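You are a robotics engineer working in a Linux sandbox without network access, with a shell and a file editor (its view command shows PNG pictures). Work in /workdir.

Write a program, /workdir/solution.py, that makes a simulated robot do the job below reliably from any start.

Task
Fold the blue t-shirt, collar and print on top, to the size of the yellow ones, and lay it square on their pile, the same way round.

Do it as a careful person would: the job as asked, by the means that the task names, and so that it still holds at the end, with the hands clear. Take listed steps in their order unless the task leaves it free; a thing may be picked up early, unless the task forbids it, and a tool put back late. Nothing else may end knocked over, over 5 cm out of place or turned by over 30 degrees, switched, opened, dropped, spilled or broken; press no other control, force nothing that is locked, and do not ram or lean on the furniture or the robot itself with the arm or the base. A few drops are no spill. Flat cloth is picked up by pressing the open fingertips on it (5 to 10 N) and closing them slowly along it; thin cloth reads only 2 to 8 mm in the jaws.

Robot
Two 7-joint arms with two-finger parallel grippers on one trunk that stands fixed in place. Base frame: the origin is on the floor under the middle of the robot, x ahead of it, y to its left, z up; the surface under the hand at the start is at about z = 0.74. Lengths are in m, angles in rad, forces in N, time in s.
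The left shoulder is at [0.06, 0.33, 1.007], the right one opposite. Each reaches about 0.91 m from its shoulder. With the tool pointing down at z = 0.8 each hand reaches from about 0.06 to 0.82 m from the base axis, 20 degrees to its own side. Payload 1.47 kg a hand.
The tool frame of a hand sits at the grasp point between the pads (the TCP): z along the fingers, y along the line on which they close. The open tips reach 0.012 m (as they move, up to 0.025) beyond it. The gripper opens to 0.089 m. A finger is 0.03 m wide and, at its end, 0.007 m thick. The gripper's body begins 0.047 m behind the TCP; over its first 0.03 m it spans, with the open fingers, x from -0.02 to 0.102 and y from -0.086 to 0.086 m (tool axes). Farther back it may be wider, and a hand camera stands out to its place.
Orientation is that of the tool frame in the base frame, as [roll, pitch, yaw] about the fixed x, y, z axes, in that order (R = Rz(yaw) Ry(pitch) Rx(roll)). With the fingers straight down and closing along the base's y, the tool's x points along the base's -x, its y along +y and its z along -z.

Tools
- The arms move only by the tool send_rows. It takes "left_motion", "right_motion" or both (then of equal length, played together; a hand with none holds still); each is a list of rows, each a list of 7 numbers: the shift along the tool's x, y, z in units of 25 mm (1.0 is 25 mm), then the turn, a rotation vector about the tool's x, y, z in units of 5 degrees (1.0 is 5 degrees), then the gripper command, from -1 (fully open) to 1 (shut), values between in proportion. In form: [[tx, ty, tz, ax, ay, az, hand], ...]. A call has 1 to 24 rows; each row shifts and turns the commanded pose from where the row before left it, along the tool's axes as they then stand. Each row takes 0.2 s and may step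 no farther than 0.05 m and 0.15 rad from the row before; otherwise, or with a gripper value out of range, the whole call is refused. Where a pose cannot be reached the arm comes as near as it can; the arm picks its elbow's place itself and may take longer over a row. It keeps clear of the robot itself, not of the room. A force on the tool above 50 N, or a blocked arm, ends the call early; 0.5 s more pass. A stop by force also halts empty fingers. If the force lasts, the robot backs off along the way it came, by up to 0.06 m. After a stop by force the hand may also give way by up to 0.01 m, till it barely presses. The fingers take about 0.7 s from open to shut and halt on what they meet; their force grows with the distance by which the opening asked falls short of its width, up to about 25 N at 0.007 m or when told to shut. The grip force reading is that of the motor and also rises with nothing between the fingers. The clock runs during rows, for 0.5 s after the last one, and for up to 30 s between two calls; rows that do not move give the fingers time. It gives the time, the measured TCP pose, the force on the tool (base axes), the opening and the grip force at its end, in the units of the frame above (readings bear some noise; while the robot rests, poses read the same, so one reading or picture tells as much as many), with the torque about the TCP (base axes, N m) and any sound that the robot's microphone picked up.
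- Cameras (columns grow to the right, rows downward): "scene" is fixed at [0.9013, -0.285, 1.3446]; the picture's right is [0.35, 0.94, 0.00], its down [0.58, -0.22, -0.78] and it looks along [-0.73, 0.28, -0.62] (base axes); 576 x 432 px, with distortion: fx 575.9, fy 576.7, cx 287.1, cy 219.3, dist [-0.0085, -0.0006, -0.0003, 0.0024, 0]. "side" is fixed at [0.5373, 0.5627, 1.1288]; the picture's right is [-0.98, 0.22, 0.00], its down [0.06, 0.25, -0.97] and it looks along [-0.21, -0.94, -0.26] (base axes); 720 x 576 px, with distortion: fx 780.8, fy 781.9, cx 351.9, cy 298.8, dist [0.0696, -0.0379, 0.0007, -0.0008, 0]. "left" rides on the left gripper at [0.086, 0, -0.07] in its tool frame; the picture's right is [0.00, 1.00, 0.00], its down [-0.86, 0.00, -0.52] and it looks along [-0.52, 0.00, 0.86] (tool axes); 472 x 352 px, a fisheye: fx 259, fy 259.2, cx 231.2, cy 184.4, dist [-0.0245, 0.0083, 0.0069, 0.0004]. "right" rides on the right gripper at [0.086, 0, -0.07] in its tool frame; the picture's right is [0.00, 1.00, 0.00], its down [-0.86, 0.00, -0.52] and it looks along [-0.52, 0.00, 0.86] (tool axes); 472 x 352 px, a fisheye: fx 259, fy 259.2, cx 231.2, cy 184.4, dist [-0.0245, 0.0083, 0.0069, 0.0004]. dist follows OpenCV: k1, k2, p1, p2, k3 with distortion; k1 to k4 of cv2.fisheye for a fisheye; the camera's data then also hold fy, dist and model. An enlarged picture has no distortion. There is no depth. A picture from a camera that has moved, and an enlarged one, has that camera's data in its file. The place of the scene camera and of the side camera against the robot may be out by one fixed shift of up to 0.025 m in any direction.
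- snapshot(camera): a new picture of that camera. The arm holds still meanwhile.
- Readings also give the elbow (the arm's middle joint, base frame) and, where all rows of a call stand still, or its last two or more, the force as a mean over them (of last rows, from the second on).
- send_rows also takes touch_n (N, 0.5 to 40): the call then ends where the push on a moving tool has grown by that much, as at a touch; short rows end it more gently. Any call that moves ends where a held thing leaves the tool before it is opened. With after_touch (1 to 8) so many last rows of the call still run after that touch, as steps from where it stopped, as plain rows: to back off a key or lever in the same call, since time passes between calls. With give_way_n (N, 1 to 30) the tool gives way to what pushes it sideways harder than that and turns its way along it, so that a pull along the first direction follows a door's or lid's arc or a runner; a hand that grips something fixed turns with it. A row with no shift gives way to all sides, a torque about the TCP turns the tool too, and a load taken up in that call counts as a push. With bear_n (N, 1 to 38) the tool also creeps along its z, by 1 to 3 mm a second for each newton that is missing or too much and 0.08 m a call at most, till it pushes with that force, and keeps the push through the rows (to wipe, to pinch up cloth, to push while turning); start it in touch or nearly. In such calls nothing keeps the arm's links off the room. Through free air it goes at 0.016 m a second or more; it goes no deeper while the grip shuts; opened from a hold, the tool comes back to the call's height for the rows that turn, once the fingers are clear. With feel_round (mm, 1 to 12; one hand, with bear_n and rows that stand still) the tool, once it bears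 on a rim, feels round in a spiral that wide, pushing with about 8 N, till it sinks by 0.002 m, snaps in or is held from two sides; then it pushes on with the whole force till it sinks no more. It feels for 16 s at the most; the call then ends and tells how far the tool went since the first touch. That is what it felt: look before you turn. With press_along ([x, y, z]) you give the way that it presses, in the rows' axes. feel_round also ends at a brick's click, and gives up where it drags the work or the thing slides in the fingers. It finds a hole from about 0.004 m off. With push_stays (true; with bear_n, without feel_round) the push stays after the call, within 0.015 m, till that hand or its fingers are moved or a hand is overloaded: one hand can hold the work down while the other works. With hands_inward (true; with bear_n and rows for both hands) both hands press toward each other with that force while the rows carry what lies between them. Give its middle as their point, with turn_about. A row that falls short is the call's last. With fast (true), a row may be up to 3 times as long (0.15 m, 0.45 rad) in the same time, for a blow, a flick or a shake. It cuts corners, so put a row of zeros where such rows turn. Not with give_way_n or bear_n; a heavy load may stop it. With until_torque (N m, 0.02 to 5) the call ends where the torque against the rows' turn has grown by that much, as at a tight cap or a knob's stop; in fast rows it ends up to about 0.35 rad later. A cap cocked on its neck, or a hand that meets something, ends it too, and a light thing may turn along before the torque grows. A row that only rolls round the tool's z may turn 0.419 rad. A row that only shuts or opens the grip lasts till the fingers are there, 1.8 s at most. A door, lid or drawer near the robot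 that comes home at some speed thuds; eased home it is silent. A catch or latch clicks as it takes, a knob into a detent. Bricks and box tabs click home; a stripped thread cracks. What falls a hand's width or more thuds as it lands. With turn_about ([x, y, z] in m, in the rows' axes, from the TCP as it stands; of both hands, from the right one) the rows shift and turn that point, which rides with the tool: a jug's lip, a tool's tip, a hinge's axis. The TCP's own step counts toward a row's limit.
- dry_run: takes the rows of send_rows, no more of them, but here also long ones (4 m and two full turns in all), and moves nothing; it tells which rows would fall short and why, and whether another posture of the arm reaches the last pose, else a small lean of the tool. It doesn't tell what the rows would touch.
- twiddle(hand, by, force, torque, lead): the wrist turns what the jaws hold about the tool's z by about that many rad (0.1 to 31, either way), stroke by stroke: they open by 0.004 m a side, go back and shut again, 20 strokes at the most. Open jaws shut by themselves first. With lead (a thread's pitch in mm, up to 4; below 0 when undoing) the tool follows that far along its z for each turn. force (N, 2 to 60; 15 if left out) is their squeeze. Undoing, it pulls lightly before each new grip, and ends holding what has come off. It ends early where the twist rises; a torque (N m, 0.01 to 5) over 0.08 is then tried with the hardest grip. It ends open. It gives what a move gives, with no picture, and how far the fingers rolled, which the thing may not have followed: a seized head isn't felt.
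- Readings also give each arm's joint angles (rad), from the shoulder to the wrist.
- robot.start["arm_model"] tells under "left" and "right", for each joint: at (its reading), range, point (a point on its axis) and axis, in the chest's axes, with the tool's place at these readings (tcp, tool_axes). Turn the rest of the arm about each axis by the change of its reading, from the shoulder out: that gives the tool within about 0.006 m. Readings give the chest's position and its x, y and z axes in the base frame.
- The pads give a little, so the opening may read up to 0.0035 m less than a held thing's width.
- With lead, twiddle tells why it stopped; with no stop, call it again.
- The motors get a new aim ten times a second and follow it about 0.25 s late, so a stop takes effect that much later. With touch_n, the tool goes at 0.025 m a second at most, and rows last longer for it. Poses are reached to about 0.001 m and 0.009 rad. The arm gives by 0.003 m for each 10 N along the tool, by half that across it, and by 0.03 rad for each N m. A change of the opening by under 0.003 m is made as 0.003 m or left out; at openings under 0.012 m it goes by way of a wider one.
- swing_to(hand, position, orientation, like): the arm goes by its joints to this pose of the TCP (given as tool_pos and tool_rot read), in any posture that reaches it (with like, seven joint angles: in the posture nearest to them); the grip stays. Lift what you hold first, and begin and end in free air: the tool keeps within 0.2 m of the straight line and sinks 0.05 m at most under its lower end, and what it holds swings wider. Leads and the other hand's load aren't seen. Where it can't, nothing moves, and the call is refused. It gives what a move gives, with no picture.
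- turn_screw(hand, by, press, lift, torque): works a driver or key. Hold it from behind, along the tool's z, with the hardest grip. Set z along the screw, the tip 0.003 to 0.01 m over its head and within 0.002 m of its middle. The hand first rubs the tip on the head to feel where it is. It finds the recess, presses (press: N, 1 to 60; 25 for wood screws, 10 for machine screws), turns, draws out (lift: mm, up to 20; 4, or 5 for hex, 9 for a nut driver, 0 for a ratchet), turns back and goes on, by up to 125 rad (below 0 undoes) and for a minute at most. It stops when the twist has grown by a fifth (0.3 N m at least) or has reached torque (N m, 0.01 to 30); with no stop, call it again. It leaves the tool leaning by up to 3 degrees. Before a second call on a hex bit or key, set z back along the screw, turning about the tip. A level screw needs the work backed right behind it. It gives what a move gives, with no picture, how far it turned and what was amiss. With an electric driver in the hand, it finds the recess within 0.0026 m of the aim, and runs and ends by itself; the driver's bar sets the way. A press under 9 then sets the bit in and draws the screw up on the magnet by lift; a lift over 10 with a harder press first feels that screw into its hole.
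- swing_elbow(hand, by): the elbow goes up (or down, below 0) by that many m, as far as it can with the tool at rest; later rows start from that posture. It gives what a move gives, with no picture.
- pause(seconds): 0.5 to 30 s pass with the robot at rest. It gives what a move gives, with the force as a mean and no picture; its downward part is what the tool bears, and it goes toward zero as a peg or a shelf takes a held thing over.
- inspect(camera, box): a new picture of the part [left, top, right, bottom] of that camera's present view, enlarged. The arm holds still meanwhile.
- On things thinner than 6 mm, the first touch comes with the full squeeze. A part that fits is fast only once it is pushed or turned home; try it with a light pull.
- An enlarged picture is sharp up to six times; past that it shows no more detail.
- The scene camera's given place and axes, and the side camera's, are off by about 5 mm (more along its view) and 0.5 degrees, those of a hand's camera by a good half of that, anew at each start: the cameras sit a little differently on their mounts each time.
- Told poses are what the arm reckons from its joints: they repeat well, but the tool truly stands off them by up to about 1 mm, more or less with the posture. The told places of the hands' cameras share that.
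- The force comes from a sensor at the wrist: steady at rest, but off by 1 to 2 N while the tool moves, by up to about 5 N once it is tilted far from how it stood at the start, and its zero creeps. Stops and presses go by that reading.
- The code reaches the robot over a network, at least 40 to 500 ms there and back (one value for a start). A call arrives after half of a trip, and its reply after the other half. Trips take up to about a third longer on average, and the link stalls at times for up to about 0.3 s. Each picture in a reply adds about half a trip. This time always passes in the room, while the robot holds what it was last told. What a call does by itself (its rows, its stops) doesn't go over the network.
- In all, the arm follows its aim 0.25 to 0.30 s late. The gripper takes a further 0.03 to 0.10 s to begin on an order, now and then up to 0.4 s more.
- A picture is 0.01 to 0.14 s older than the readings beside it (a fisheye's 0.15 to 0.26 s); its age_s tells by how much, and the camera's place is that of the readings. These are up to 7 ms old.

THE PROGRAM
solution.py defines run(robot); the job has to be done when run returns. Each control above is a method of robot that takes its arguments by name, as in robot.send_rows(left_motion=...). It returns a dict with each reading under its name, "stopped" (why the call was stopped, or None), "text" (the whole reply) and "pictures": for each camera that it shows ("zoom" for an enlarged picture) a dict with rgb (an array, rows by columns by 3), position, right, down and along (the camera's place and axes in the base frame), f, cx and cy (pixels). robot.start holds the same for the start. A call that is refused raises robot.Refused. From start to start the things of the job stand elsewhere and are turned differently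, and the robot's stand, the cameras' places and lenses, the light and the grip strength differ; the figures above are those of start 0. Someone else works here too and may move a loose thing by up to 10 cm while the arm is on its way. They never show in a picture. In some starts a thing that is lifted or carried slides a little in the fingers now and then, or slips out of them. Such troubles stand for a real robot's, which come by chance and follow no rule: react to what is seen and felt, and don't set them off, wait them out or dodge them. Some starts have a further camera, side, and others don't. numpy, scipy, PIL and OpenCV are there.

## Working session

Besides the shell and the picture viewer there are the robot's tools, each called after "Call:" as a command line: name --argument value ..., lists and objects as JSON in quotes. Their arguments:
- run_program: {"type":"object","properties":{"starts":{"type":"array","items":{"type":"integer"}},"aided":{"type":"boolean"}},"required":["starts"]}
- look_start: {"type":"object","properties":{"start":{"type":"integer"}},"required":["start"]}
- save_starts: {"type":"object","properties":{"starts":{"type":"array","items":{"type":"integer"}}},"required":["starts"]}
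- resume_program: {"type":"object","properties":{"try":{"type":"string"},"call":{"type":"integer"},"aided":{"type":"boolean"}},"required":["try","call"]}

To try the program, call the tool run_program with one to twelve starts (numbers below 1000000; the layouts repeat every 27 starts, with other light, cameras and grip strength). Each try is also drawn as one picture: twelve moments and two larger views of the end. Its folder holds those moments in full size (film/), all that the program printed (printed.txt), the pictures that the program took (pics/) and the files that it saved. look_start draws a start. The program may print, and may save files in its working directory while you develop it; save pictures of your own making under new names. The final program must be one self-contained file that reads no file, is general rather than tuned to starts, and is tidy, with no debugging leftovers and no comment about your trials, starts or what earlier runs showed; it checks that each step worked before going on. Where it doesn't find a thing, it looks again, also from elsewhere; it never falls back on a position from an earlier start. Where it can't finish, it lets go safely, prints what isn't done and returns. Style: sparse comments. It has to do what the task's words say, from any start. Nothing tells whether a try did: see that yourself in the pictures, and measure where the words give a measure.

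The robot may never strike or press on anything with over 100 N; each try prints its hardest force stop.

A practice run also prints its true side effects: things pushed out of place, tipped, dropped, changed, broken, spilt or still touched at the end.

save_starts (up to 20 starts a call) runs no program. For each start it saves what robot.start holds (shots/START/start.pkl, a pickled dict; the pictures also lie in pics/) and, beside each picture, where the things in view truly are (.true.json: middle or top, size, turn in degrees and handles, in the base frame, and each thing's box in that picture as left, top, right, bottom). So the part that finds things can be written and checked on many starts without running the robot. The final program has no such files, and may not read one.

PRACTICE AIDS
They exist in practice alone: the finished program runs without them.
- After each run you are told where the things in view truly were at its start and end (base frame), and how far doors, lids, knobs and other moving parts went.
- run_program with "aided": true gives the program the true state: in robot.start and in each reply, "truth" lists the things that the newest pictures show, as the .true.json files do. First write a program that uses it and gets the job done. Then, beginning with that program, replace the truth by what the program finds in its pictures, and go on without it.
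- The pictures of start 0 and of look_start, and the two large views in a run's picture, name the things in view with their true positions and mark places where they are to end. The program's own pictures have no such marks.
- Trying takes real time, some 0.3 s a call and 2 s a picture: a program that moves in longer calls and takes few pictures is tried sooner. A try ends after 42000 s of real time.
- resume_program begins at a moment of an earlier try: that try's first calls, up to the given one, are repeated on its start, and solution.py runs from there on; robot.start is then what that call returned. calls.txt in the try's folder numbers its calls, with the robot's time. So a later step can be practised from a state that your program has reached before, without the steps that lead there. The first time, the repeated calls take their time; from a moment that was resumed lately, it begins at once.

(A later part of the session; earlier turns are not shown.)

```bash
cd /workdir; ls; cat build.sh; wc -l src/*.py; cat src/base.py
```

```text
build.sh
cam.py
fake.py
fake4.py
fake5.py
fm.py
lib.py
mkvar.py
mont.py
ms.py
old
ov.py
pics
pv.py
rc.py
runs
sd.py
shots
solution.py
src
st.py
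start0
sv.py
svc.py
t1.py
t10.py
t11.py
t12.py
t13.py
t14.py
t2.py
t3.py
t4.py
t5.py
t6.py
t7.py
t8.py
t9.py
tr.py
v
cd /workdir; cat src/base.py src/see.py src/act.py src/job.py src/var.py src/dev.py > solution.py
   135 src/act.py
   279 src/base.py
   126 src/dev.py
    22 src/e1.py
    35 src/e2.py
   149 src/e3.py
   205 src/e4.py
   199 src/e5.py
   181 src/e6.py
   408 src/job.py
    30 src/k1.py
   303 src/see.py
     4 src/var.py
  2076 total
"""Folds the blue t-shirt and lays it on the pile of yellow ones."""
from contextlib import suppress

import cv2
import numpy as np
from scipy import ndimage
from scipy.spatial.transform import Rotation

HANDS = ('left', 'right')
OTHER = {'left': 'right', 'right': 'left'}
SIDE = {'left': 1, 'right': -1}
SHOULDER = {h: np.array([0.06, 0.33 * SIDE[h], 1.007]) for h in HANDS}
HOME = {h: np.array([0.3, 0.47 * SIDE[h], 1.15]) for h in HANDS}
TIP = 0.025          # shut fingertips beyond the TCP
FULL = 0.089         # widest opening
WRIST_REACH = 0.638  # shoulder to wrist, with a margin
TABLE_Z = 0.74
CELL = 0.002
MAP_LOW, MAP_SHAPE = np.array([0.1, -0.9]), (480, 900)

# The flat shirt, measured from the middle of its collar end: toward the hem, and to one side.
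LENGTH, HEM, MOTIF = 0.435, 0.316, 0.139
COLLAR = [(0.008, 0.0), (0.005, 0.025), (0.0, 0.048), (0.010, 0.062), (0.019, 0.078)]
FLANK = [(0.04, 0.127), (0.12, 0.24), (0.19, 0.2), (0.18, 0.16), (LENGTH, HEM / 2)]
HANGING = np.array([-0.005, 0.012])  # what hanging adds to its folded length and width
CHOOSY_UNTIL, TRY_UNTIL = 900.0, 1500.0  # by the robot's clock


class Trouble(Exception):
    """A step did not work."""


def unit(v):
    v = np.asarray(v, float)
    return v / (np.linalg.norm(v) + 1e-12)


def heading(angle):
    return np.array([np.cos(angle), np.sin(angle)])


def angle_of(v):
    return float(np.arctan2(v[1], v[0]))


def perp(v):
    return np.array([-v[1], v[0]])


def wrap(angle, period=2 * np.pi):
    return (angle + period / 2) % period - period / 2


def at(xy, height):
    return np.array([xy[0], xy[1], TABLE_Z + height])


def dist(p, q):
    return float(np.linalg.norm(np.asarray(p) - np.asarray(q)))


# ---------------------------------------------------------------- arms

def tool_axes(yaw, lean):
    """Fingers down and turned by yaw, then tipped so that they point toward the level vector lean (rad)."""
    tipped = Rotation.from_rotvec([lean[1], -lean[0], 0.0]) * Rotation.from_rotvec([0.0, 0.0, yaw])
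    return tipped.as_matrix() @ np.diag([-1.0, 1.0, -1.0])


def azimuth(hand, p):
    return angle_of(np.asarray(p)[:2] - SHOULDER[hand][:2])


def arm_length(hand, xy):
    return np.linalg.norm(np.asarray(xy) - SHOULDER[hand][:2], axis=-1)


def no_farther(hand, xy, reach):
    return np.asarray(xy) - max(arm_length(hand, xy) - reach, 0.0) * heading(azimuth(hand, xy))


def wrist_span(hand, tip, lean):
    tilt = np.linalg.norm(lean)
    z = np.array([*(unit(lean) * np.sin(tilt)), -np.cos(tilt)])
    back = tip - 0.272 * z - SHOULDER[hand]
    along = back @ z
    return float(np.hypot(along, np.linalg.norm(back - along * z) - 0.076))


def lean_to_reach(hand, tip, lean=(0.0, 0.0), way=None):
    """That lean, with the least added along way (away from the shoulder by default) that brings tip within reach."""
    out = heading(azimuth(hand, tip))
    way = out if way is None else way * np.sign(way @ out)
    best = None
    for more in np.arange(0.0, 1.3, 0.025):
        tried = np.asarray(lean, float) + more * way
        span = wrist_span(hand, tip, tried)
        if best is not None and span > best[0]:
            break
        best = span, tried
        if span <= WRIST_REACH:
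            break
    return best[1]


def yaw_range(hand, p):
    return sorted(azimuth(hand, p) + SIDE[hand] * np.array([0.3, 5.85]))


class Pose:
    """Where the fingertips are, how the hand is turned and how wide it is open; None keeps or derives a value."""

    def __init__(self, tip=None, yaw=None, lean=None, width=None):
        self.tip, self.yaw, self.lean, self.width = tip, yaw, lean, width

    def after(self, hand, before):
        tip = before.tip if self.tip is None else np.asarray(self.tip, float)
        yaw = np.clip(before.yaw if self.yaw is None else self.yaw, *yaw_range(hand, tip))
        lean = self.lean
        if lean is None:
            lean = before.lean if self.tip is None else (0.0, 0.0)
        return Pose(tip, yaw, lean_to_reach(hand, tip, lean), before.width if self.width is None else self.width)

    def toward(self, other, t):
        return Pose(*(a + t * (b - a) for a, b in zip(vars(self).values(), vars(other).values())))

    def apart(self, other):
        return dist(self.tip, other.tip) + 0.05 * (abs(self.yaw - other.yaw) + dist(self.lean, other.lean))

    def frame(self):
        axes = tool_axes(self.yaw, self.lean)
        return self.tip - TIP * axes[:, 2], axes


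def row_between(a, b):
    (p, r), (q, s) = a.frame(), b.frame()
    turn = Rotation.from_matrix(r.T @ s).as_rotvec()
    grip = np.clip(1 - 2 * b.width / FULL, -1, 1)
    return [float(v) for v in (*(r.T @ (q - p) / 0.025), *(turn / np.radians(5)), grip)]


def body_of(hand, pose):
    """Balls (centres, radii) that cover the hand and its arm."""
    _, axes = pose.frame()
    y = pose.width / 2
    pairs = [(y, -0.012, 0.014), (y + 0.008, -0.04, 0.022), (y + 0.018, -0.075, 0.026),
             (0.02, -0.115, 0.042), (0.05, -0.19, 0.02)]
    balls = np.array([(0, s * b[0], *b[1:]) for b in pairs for s in (-1, 1)]
                     + [(0.086, 0, -0.098, 0.028), (0.05, 0, -0.125, 0.02), (-0.04, 0, -0.14, 0.028),
                        (0, 0, -0.165, 0.055), (0, 0, -0.22, 0.06), (0, 0, -0.272, 0.06)])
    centres = pose.tip + balls[:, :3] @ axes.T
    shoulder, z = SHOULDER[hand], axes[:, 2]
    back = shoulder - centres[-1]
    wrist = centres[-1] + 0.076 * unit(back - (back @ z) * z)
    span, way = min(dist(wrist, shoulder), 0.648), unit(wrist - shoulder)
    along = (span ** 2 + 0.298 ** 2 - 0.351 ** 2) / (2 * span)
    elbow = shoulder + along * way + np.sqrt(max(0.298 ** 2 - along ** 2, 0)) * unit([0, 0, 1] - way[2] * way)
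    return np.vstack([centres, np.linspace(wrist, elbow, 5)]), np.r_[balls[:, 3], np.linspace(0.065, 0.11, 5)]


def gap_between(poses):
    (a, ra), (b, rb) = (body_of(h, poses[h]) for h in HANDS)
    return float((np.linalg.norm(a[:, None] - b, axis=-1) - ra[:, None] - rb).min())


def plan(now, ways, step=0.048, turn=0.14):
    """The poses of both hands, row by row, through their equally long ways, and the row that ends each leg."""
    path, ends = [now], []
    for goals in zip(*ways.values()):
        last = path[-1]
        goals = {h: g.after(h, last[h]) for h, g in zip(ways, goals)}
        count = 1
        for h, g in goals.items():
            tipping, turning = dist(g.lean, last[h].lean), abs(g.yaw - last[h].yaw)
            count = max(count, (dist(g.tip, last[h].tip) + TIP * tipping) / step,
                        (np.hypot(turning, tipping) + 0.3 * min(turning, tipping)) / turn)
        count = int(np.ceil(count))
        path += [{h: p.toward(goals.get(h, p), k / count) for h, p in last.items()} for k in range(1, count + 1)]
        ends.append(len(path) - 1)
    return path, ends


def keeps_clear(path, margin=0.0):
    return min(map(gap_between, path[1:])) > min(margin, gap_between(path[0]) - 0.003)


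def can_take(hand, pose):
    centres, radii = body_of(hand, pose)
    over_table = (centres[4:, 2] - radii[4:]).min() > TABLE_Z + 0.005
    return over_table and wrist_span(hand, pose.tip, pose.lean) < WRIST_REACH + 0.005


def feasible(ways, margin=0.01):
    """Whether the hands can go on along these ways from their first poses."""
    parked = {h: Pose(HOME[h] + [0, 0.25 * SIDE[h], 0], SIDE[h] * np.pi, np.zeros(2), 0.0) for h in HANDS}
    path = plan(parked, {h: way[:1] for h, way in ways.items()})[0][-1:]
    path = plan(path[0], ways)[0]
    return all(gap_between(poses) > margin and all(can_take(h, poses[h]) for h in ways) for poses in path)


class Arms:
    def __init__(self, robot):
        self.robot = robot
        self.last = robot.start
        self.asked = {h: self.opening(h) if self.opening(h) > 0.025 else 0.0 for h in HANDS}

    def call(self, name, **args):
        try:
            reply = getattr(self.robot, name)(**args)
        except self.robot.Refused as refusal:
            raise Trouble(f'{name} was refused: {refusal}')
        if 'left_tool_pos' in reply:
            self.last = reply
        return reply

    def clock(self):
        return self.last['clock']

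    def opening(self, hand):
        return self.last[hand + '_width']

    def holds(self, hand):
        return self.asked[hand] < 0.001 and self.opening(hand) > 0.0005

    def pose(self, hand):
        axes = Rotation.from_euler('xyz', self.last[hand + '_tool_rot']).as_matrix()
        z = axes[:, 2]
        tip = np.array(self.last[hand + '_tool_pos']) + TIP * z
        lean = unit(z[:2]) * np.arccos(np.clip(-z[2], -1, 1))
        rest = Rotation.from_rotvec([-lean[1], lean[0], 0.0]).as_matrix() @ axes
        near = azimuth(hand, tip) + SIDE[hand] * (np.pi + self.last[hand + '_joint angles'][6])
        return Pose(tip, near + wrap(angle_of(-rest[:, 0]) - near), lean, self.asked[hand])

    def poses(self):
        return {h: self.pose(h) for h in HANDS}

    def send(self, rows, **options):
        reply = self.call('send_rows', **{h + '_motion': r for h, r in rows.items()}, **options)
        for h, r in rows.items():
            self.asked[h] = (1 - r[-1][6]) * FULL / 2
        return reply.get('stopped')

    def jaws(self, hands, widths, **options):
        return self.send({h: [[0.0] * 6 + [float(1 - 2 * w / FULL)] for w in widths] for h in hands}, **options)

    def move(self, ways, step=0.048, turn=0.14, **options):
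        """ways: for each hand an equally long list of poses. Where a row falls short, it goes on from there."""
        for _ in range(4):
            path, ends = plan(self.poses(), ways, step, turn)
            if not keeps_clear(path):
                raise Trouble('the arms would meet')
            for first in range(0, len(path) - 1, 24):
                part = path[first:first + 25]
                stopped = self.send({h: [row_between(a[h], b[h]) for a, b in zip(part, part[1:])] for h in ways}, **options)
                if stopped and 'touch_n' in options and 'left the tool' not in stopped:
                    return
                if stopped:
                    raise Trouble(stopped)
                now = self.poses()
                misses = [max(now[h].apart(poses[h]) for h in ways) for poses in part]
                if misses[-1] > 0.02:
                    break
            else:
                return
            passed = min(np.searchsorted(ends, first + np.argmin(misses) + 1, 'right'), len(ends) - 1)
            ways = {h: [path[k][h] for k in ends[passed:]] for h in ways}
        raise Trouble('a hand did not get to its place')

    def swing(self, hand, pose):
        """Goes to the pose by the joints, with the elbow over the arm, where they have most room."""
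        out, (position, axes) = azimuth(hand, pose.tip), pose.frame()
        like = [-SIDE[hand] * out, 0.0, 0.0, 1.7, 0.0, 1.6, SIDE[hand] * (pose.yaw - out) - np.pi]
        self.call('swing_to', hand=hand, position=position.tolist(), like=[float(q) for q in like],
                  orientation=Rotation.from_matrix(axes).as_euler('xyz').tolist())

    def straighten(self, hand):
        pose = self.pose(hand)
        if abs(self.last[hand + '_joint angles'][0] + SIDE[hand] * azimuth(hand, pose.tip)) > 0.5:
            self.swing(hand, pose)
```

```bash
cd /workdir; cat src/see.py
```

```text
# ---------------------------------------------------------------- pictures

def project(cam, points):
    """Pixels of a hand camera's fisheye picture, and which of the points it can show."""
    d = np.asarray(points, float) - cam['position']
    x, y, z = (d @ np.asarray(cam[k]) for k in ('right', 'down', 'along'))
    r = np.hypot(x, y) + 1e-12
    t = np.minimum(np.arctan2(r, z), 1.3)
    scale = t * np.polyval([*cam['dist'][3::-1], 1.0], t * t) / r
    uv = np.stack([cam['cx'] + cam['f'] * x * scale, cam['cy'] + cam['fy'] * y * scale], -1)
    return uv.astype(np.float32), ((uv >= 1) & (uv < np.array(cam['rgb'].shape[1::-1]) - 2)).all(-1)


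def hand_cover(cam, pose):
    """Pixels of a hand camera's picture that its own fingers and palm may hide."""
    position, axes = pose.frame()
    y = pose.width / 2
    cover = np.zeros(cam['rgb'].shape[:2], np.uint8)
    boxes = [((-0.03, 0.03), (-0.09, 0.09), (-0.069, -0.055))]
    for s in (-1, 1):
        boxes.append(((-0.02, 0.02), (s * (y - 0.004), s * (y + 0.018)), (-0.04, 0.030 - 0.15 * pose.width)))
        boxes.append(((-0.02, 0.02), (s * (y - 0.004), s * (y + 0.045)), (-0.06, -0.012)))
    for box in boxes:
        corners = np.stack(np.meshgrid(*box), -1).reshape(-1, 3) @ axes.T + position
        cv2.fillConvexPoly(cover, cv2.convexHull(project(cam, corners)[0].astype(np.int32)), 255)
    return cover


def places(mask):
    return MAP_LOW + CELL * np.argwhere(mask)


def sample(image, xy, order=1):
    index = np.moveaxis((np.asarray(xy) - MAP_LOW) / CELL, -1, 0)
    return ndimage.map_coordinates(np.asarray(image, np.float32), index, order=order, mode='nearest')


def depth_in(mask):
    """How far each cell lies inside the mask's outline; below zero outside."""
    inner, outer = (cv2.distanceTransform(m.astype(np.uint8), cv2.DIST_L2, 5) for m in (mask, ~mask))
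    return CELL * np.where(mask, inner - 0.5, 0.5 - outer).clip(-500, 500)


def biggest(mask):
    labels, count = ndimage.label(ndimage.binary_opening(mask))
    if not count:
        return labels > 0
    return ndimage.binary_fill_holes(labels == 1 + np.argmax(np.bincount(labels.ravel())[1:]))


def area(mask):
    return mask.sum() * CELL ** 2


def polygon(corners):
    index = np.round((corners - MAP_LOW)[:, ::-1] / CELL).astype(np.int32)
    return cv2.fillPoly(np.zeros(MAP_SHAPE, np.uint8), [index], 1) > 0


def hull_of(mask):
    hull = np.zeros(mask.shape, np.uint8)
    if mask.any():
        cv2.fillConvexPoly(hull, cv2.convexHull(cv2.findNonZero(mask.astype(np.uint8))), 1)
    return hull > 0


class Sight:
    """A hand camera's picture, laid out as a map of the level plane at some height over the table."""

    def __init__(self, cam, pose, height):
        self.cam, self.pose, self.height = cam, pose, height
        cells = MAP_LOW + CELL * np.moveaxis(np.indices(MAP_SHAPE), 0, -1)
        uv, inside = project(cam, np.dstack([cells, np.full(MAP_SHAPE, TABLE_Z + height)]))
        self.seen = inside & (cv2.remap(hand_cover(cam, pose), uv, None, cv2.INTER_NEAREST) == 0)
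        self.rgb = cv2.remap(cam['rgb'], uv, None, cv2.INTER_LINEAR).astype(np.float32)

    def on_level(self, height):
        return Sight(self.cam, self.pose, height)

    def shares(self, blur=1):
        rgb = cv2.blur(self.rgb, (blur, blur))
        return np.moveaxis(rgb / (rgb.sum(-1, keepdims=True) + 12), -1, 0)

    def blue(self):
        r, g, b = self.shares()
        return (b - r > 0.12) & (g > r) & self.seen

    def yellow(self):
        r, g, b = self.shares(2)
        warm = (r - b > 0.075) & (g > b) & self.seen
        strength = (g - b) / (g + 1e-3)
        return warm & (strength > np.percentile(strength[warm], 35) + 0.17) if warm.any() else warm

    def table(self):
        r, g, b = self.shares(5)
        warm = (r - b > 0.075) & (g > b) & self.seen
        if warm.any():
            warm &= r - b > 0.6 * np.median((r - b)[warm])
        return biggest(ndimage.binary_opening(warm | self.blue(), iterations=4))

    def print_on(self, mask):
        """The white print on that piece of cloth."""
        inner = ndimage.binary_erosion(mask, iterations=3)
        if not inner.any():
            return inner
        colour = 1 - self.rgb.min(-1) / (self.rgb.max(-1) + 1)
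        bright = self.rgb.sum(-1) > np.median(self.rgb[inner].sum(-1))
        return inner & bright & (colour < 0.6 * np.median(colour[inner]))

    def shows_whole(self, mask):
        return mask.any() and not (ndimage.binary_dilation(mask, iterations=3) & ~self.seen).any()


# ---------------------------------------------------------------- shapes

class Frame:
    """A place on the table with a direction u; v points to its left."""

    def __init__(self, origin, angle):
        self.origin, self.angle = np.asarray(origin, float), float(angle)
        self.u = heading(angle)
        self.v = perp(self.u)

    def place(self, points):
        return self.origin + np.asarray(points) @ [self.u, self.v]

    def local(self, points):
        return (np.asarray(points) - self.origin) @ np.transpose([self.u, self.v])


def line_through(corners, step=0.004):
    return np.vstack([np.linspace(p, q, max(2, int(dist(p, q) / step))) for p, q in zip(corners, corners[1:])])


def both_sides(half):
    return [(u, -v) for u, v in half[::-1]] + list(half)


def extreme(points, way, band=0.005):
    reach = points @ way
    middle = points[reach > reach.max() - band].mean(0)
    return middle + (reach.max() - middle @ way) * way


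def fit_outline(depth, outline, guess, shift, turn, weight=None):
    """The frame near guess that lays the outline best on the edge of a mask, and the mean miss."""
    best = np.array([*guess.origin, guess.angle])
    for scale in (1, 0.3, 0.1, 0.03):
        steps = np.linspace(-scale, scale, 11)
        tried = best + np.stack(np.meshgrid(steps * shift, steps * shift, steps[::2] * turn), -1).reshape(-1, 3)
        c, s = np.cos(tried[:, 2:]), np.sin(tried[:, 2:])
        points = tried[:, None, :2] + np.dstack([c * outline[:, 0] - s * outline[:, 1], s * outline[:, 0] + c * outline[:, 1]])
        miss = np.minimum(np.abs(sample(depth, points)), 0.006 + 0.3 * scale * shift)
        counts = np.ones(miss.shape) if weight is None else sample(weight, points, 0)
        cost = ((miss * counts).sum(1) + 0.05) / (counts.sum(1) + 5)
        best = tried[np.argmin(cost)]
    return Frame(best[:2], best[2]), float(cost.min())


class Parcel(Frame):
    """A folded shirt: its middle, with u toward the collar, its size, and how well it fills that rectangle."""

    def __init__(self, sight, mask):
        white = sight.print_on(mask)
        points, self.print, self.motif = places(mask), places(white), places(biggest(white))
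        middle, _, angle = cv2.minAreaRect(points.astype(np.float32))
        upward = np.array(middle) - self.print.mean(0) if len(self.print) else heading(0.0)
        angle = angle_of(upward) + wrap(np.radians(angle) - angle_of(upward), np.pi / 2)
        super().__init__(middle, angle)
        self.points = points
        self.size = np.ptp(self.local(points), axis=0) + CELL
        self.fill = len(points) * CELL ** 2 / self.size.prod()
        self.face_up = len(self.print) * CELL ** 2 > 0.001

    def corners(self):
        return self.place(self.size / 2 * [[1, 1], [1, -1], [-1, -1], [-1, 1]])

    def collar_end(self):
        """How far the collar reaches from the middle once it lies uncurled."""
        uncurled = self.local(self.motif.mean(0))[0] + MOTIF if len(self.motif) else 0.0
        return np.clip(uncurled, self.size[0] / 2, self.size[0] / 2 + 0.015)

    def is_like(self, size, slack, fill):
        if not self.face_up or self.fill < fill:
            return False
        return np.abs(self.size - size).max() < slack and abs(self.local(self.print.mean(0))[1]) < slack

    def lies_on(self, other, slack):
        local = other.local(self.points)
        edges = np.array([local.max(0), -local.min(0)]) + CELL / 2 - other.size / 2
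        return np.abs(edges).max() < slack and abs(wrap(self.angle - other.angle)) < 0.13

    def follow(self, sight, mask):
        """Moves this parcel to where a partly hidden view shows it; tells whether it lay elsewhere."""
        known = ndimage.binary_erosion(sight.seen & ~sight.blue(), iterations=7)
        outline = line_through([*self.local(self.corners()), self.size / 2], 0.008) * 0.98
        depth = depth_in(hull_of(mask))
        near, wide = (fit_outline(depth, outline, self, *search, known) for search in ((0.01, 0.05), (0.11, 0.3)))
        if wide[1] > min(0.7 * near[1], 0.0045) or dist(wide[0].origin, self.origin) < 0.015:
            return False
        Frame.__init__(self, wide[0].origin, self.angle + wrap(wide[0].angle - self.angle))
        return True


def corners_of(mask, rounding):
    return cv2.approxPolyDP(cv2.convexHull(places(mask).astype(np.float32)), rounding, True)[:, 0].astype(float)


def farthest_apart(points):
    gaps = np.linalg.norm(points[:, None] - points, axis=-1)
    return points[list(np.unravel_index(gaps.argmax(), gaps.shape))]


def pairs_of_ends(mask, room, lays):
    """Pairs to lay the shirt out by, best first. If it hung by its farthest ends, one gives way to the lowest corner."""
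    corners = corners_of(mask, 0.0005)
    ends = farthest_apart(corners)
    pairs = [ends, corners[[corners[:, 1].argmin(), corners[:, 1].argmax()]]]
    if lays and np.abs(room.local(ends)[:, 0]).max() < 0.06:
        lowest_corner = extreme(corners, -room.u, 0.001)
        ends = sorted(ends, key=lambda p: dist(p, lowest_corner), reverse=lays % 4 != 3)
        pairs = [(lowest_corner, end) for end in ends]
    return [sorted(pair, key=lambda p: -p[1]) for pair in pairs]


def inward(mask, point):
    points = places(mask)
    return unit(points[np.linalg.norm(points - point, axis=1) < 0.04].mean(0) - point)


def lies_backward(sight, mask):
    """Whether the shirt lies open, face up, with its collar toward the robot."""
    white = sight.print_on(mask)
    return area(mask) > 0.09 and area(white) > 0.001 and places(white)[:, 0].mean() < places(mask)[:, 0].mean() - 0.02


def find_collar(mask, axis):
    """The frame of a spread or side-folded shirt: the middle of its collar end, with u toward the hem."""
    points = places(mask)
    top = Frame(extreme(points, -heading(axis), 0.02), axis)
    top, miss = fit_outline(depth_in(mask), line_through(both_sides(COLLAR), 0.002), top, 0.03, 0.25)
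    for _ in range(2):
        shirt = Frame(top.origin, axis)
        u, v = shirt.local(points).T
        low, high = np.percentile(v[u > u.max() - 0.05], [0.5, 99.5])
        middle = (low + high) / 2
        if 0.66 * HEM < high - low < 0.88 * HEM:  # just one corner is turned in
            middle = high - HEM / 2 if middle > 0 else low + HEM / 2
        axis += np.arctan2(middle, u.max() - 0.025)
    return Frame(top.origin, axis), miss


def find_hem(mask):
    """The frame in the middle of a hem that lies free with both its corners, with u toward the collar; or None."""
    depth, corners = depth_in(mask), corners_of(mask, 0.008)
    outline = line_through(both_sides([(0.0, HEM / 2 - 0.003), (0.12, HEM / 2)]))
    fits = []
    for p in corners:
        for q in corners:
            guess = Frame((p + q) / 2, angle_of(p - q) - np.pi / 2)
            if abs(dist(p, q) - HEM) < 0.04 and sample(depth, guess.place([[0.05, 0]]))[0] > 0:
                fits.append(fit_outline(depth, outline, guess, 0.015, 0.1))
    frame, _ = min(fits, key=lambda fit: fit[1], default=(None, 0.0))
    return frame if frame and np.abs(sample(depth, frame.place(outline))).max() < 0.025 else None


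def near_edge(local, v):
    """Where the cloth begins on the line at v."""
    return local[np.argsort(np.abs(local[:, 1] - v))[:400], 0].min()


def next_flap(local, line):
    """Where to take hold of the next part of a shirt that lies beyond a fold line; hem corners come first."""
    hem = local[:, 0].max()
    for low, high in ((hem - 0.045, hem - 0.015), (0.0, 0.25)):
        for side in (-1, 1):
            point = extreme(local[(local[:, 0] > low) & (local[:, 0] < high)], np.array([0.0, side]))
            if side * point[1] > line + 0.05:
                return point
    return None


def height_of_print(views):
    """How high the print on a pile lies, from two sights of it with their masks."""
    spots, drifts = [], []
    for sight, mask in views:
        blot, eye = biggest(sight.print_on(mask)), np.asarray(sight.cam['position'])
        if not blot.any():
            raise Trouble('the print on the pile was not found')
        spots.append(places(blot).mean(0))
        drifts.append((eye[:2] - spots[-1]) / (eye[2] - TABLE_Z - sight.height))
    closing = drifts[1] - drifts[0]
    return views[0][0].height + float((spots[0] - spots[1]) @ closing / (closing @ closing))


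def has_moved(mask, sight, xy):
    """Whether the cloth round xy no longer lies as in the mask."""
    spots = xy + np.stack(np.meshgrid(*[np.arange(-0.03, 0.031, 0.003)] * 2), -1).reshape(-1, 2)
    spots = spots[sample(sight.seen, spots, 0) > 0]
    was, now = sample(mask, spots, 0) > 0, sample(sight.blue(), spots, 0) > 0
    return (was & ~now).sum() > 0.7 * was.sum() + 5 or (now & ~was).sum() > 0.8 * (~was).sum() + 5
```

```bash
cd /workdir; cat src/act.py
```

```text
# ---------------------------------------------------------------- handling cloth

def yaw_for(hand, xy, closing, camera_side):
    """The yaw that closes the jaws along that direction, with the camera as near to that side as the wrist allows."""
    low, high = yaw_range(hand, xy)
    yaws = [angle_of(closing) + (k + 0.5) * np.pi for k in range(-4, 4)]
    return max((y for y in yaws if low + 0.15 < y < high - 0.15), key=lambda y: -heading(y) @ camera_side)


def nearer_hand(*points):
    return min(HANDS, key=lambda h: arm_length(h, points).max())


def travel(arms, goals):
    """Brings the empty hands to poses in free air, and a hand without a goal out of the way."""
    now, ends = arms.poses(), {}
    for h in HANDS:
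        aside = SIDE[h] * goals[OTHER[h]].tip[1] + 0.55 if OTHER[h] in goals else 0.0
        ends[h] = goals.get(h, Pose([HOME[h][0], SIDE[h] * np.clip(aside, 0.47, 0.72), HOME[h][2]]))
    close = dist(now['left'].tip, now['right'].tip) < 0.35
    up = {h: Pose([*no_farther(h, p.tip[:2] + [0, 0.06 * SIDE[h] * close], 0.78), max(p.tip[2], TABLE_Z + 0.16)])
          for h, p in now.items()}
    ways = {h: [up[h], ends[h]] for h in HANDS}
    if not keeps_clear(plan(now, ways)[0], 0.03):
        ways = {h: [up[h], Pose(HOME[h] + [0, 0.15 * SIDE[h], 0]), Pose(None, ends[h].yaw), ends[h]] for h in HANDS}
    arms.move(ways)


def lowest(pose):
    """How far the lowest corner of the fingers lies under the point between their tips."""
    axes = tool_axes(pose.yaw, pose.lean)
    return abs(axes[2, 0]) * 0.015 + abs(axes[2, 1]) * (pose.width / 2 + 0.006)


def level_grip(hand, grip):
    """The grip with the lean that it needs for reach, if possible such that both fingertips still touch."""
    sideways = heading(grip.yaw)
    way = sideways if abs(sideways @ heading(azimuth(hand, grip.tip))) > 0.8 else None
    lean = lean_to_reach(hand, at(grip.tip, 0.02), (0, 0) if grip.lean is None else grip.lean, way)
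    return Pose(at(grip.tip, 0.02), grip.yaw, lean, grip.width)


def within_reach(grips):
    poses = {h: level_grip(h, g) for h, g in grips.items()}
    return all(np.linalg.norm(p.lean) < 0.5 for p in poses.values()) and feasible({h: [p] for h, p in poses.items()})


def end_grips(mask, ends, inset, heaped):
    """Grips on two ends, left one first, with the hands tipped apart where they are close."""
    line, grips = unit(ends[0] - ends[1]), {}
    for h, p in zip(HANDS, ends):
        tip = p + inset * (-SIDE[h] * line if heaped else inward(mask, p))
        grips[h] = Pose(tip, yaw_for(h, p, perp(line), SIDE[h] * line), np.zeros(2), 0.04)
    while gap_between({h: level_grip(h, g) for h, g in grips.items()}) < 0.012 and np.linalg.norm(grips['left'].lean) < 0.4:
        for h, g in grips.items():
            g.lean = g.lean - 0.05 * SIDE[h] * line
    return grips


def hem_grips(mask, hem, inset):
    points, grips = places(mask), {}
    points = points[hem.local(points)[:, 0] < 0.1]
    for h in HANDS:
        out = unit(SIDE[h] * np.sign(hem.v[1]) * hem.v - hem.u)
        yaw = SIDE[h] * 1.3 + wrap(angle_of(perp(out)) - SIDE[h] * 1.3, np.pi)
        grips[h] = Pose(extreme(points, out) - inset * out, yaw, None, 0.034)
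    return grips


def check_hold(arms, hands):
    if not all(map(arms.holds, hands)):
        raise Trouble('the shirt slipped out of the fingers')


def stretch(arms, widest, force):
    """Draws the hands apart until the cloth is taut; gives their distance with it just so."""
    tips = {h: arms.pose(h).tip for h in HANDS}
    middle, line = (tips['left'] + tips['right']) / 2, unit(tips['left'] - tips['right'])
    arms.move({h: [Pose(middle + SIDE[h] * line * widest / 2)] for h in HANDS}, step=0.008, touch_n=force)
    check_hold(arms, HANDS)
    return dist(arms.pose('left').tip, arms.pose('right').tip) - 0.006


def release(arms, hands, width=0.035, sweep=(0.0, 0.0)):
    """Opens the jaws, brushes on along sweep so that the pinched end falls flat, and rises."""
    sweep, ways = np.array([*sweep, 0.0]), {}
    steps = ((0, 0.002, 0.6 * width), (0, 0.004, width), (0.5, 0.005, width), (1, 0.008, width), (1.5, 0.12, width))
    for h in hands:
        p = arms.pose(h)
        ways[h] = [Pose(p.tip + k * sweep + [0, 0, z], None, p.lean, w) for k, z, w in steps]
    arms.move(ways)


def shake(arms, hands, way):
    here = arms.poses()
    there = {h: Pose(p.tip + [*way, 0.0], p.yaw, p.lean, p.width) for h, p in here.items()}
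    path = [here, there, there, here] * 4 + [here]
    arms.send({h: [row_between(a[h], b[h]) for a, b in zip(path, path[1:])] for h in hands}, fast=True)
    arms.call('pause', seconds=1.0)
    check_hold(arms, hands)


def arc(start, end, rise, last, count=6):
    """Points (level place, height) of a half ellipse that turns a flap over."""
    turns = np.arange(1, count + 1) / count * np.pi
    return [(start + (end - start) * (1 - np.cos(t)) / 2, 0.004 + rise * np.sin(t) + last * t / np.pi) for t in turns]


def level_pair(frame, stations, yaws=None):
    """Ways for both hands through stations (along the frame, height, distance between the hands)."""
    return {h: [Pose(at(frame.place([u, SIDE[h] * span / 2]), z), yaws and yaws[h]) for u, z, span in stations] for h in HANDS}


def carried(grips, start, stations):
    """Ways that keep the grips fixed in a frame that goes from start through stations (place, height, angle)."""
    ways = {h: [] for h in grips}
    for xy, z, angle, toe in stations:
        frame, turn = Frame(xy, angle), Frame((0, 0), angle - start.angle)
        for h, g in grips.items():
            lean = turn.place(g.lean) - toe * SIDE[h] * frame.v * (len(grips) - 1)
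            ways[h].append(Pose(at(frame.place(start.local(g.tip)), z), g.yaw + turn.angle, lean, 0.0))
    return ways


def drawn_in(ways, most):
    """The ways with the hands shifted alike, by no more than most, wherever one of them would be out of reach."""
    for poses in zip(*ways.values()):
        for h, p in zip(ways, poses):
            short = wrist_span(h, p.tip, lean_to_reach(h, p.tip, p.lean)) - WRIST_REACH
            shift = np.clip(short, 0, most) * np.array([*heading(azimuth(h, p.tip)), 0.0])
            for q in poses:
                q.tip = q.tip - shift
    return ways
```

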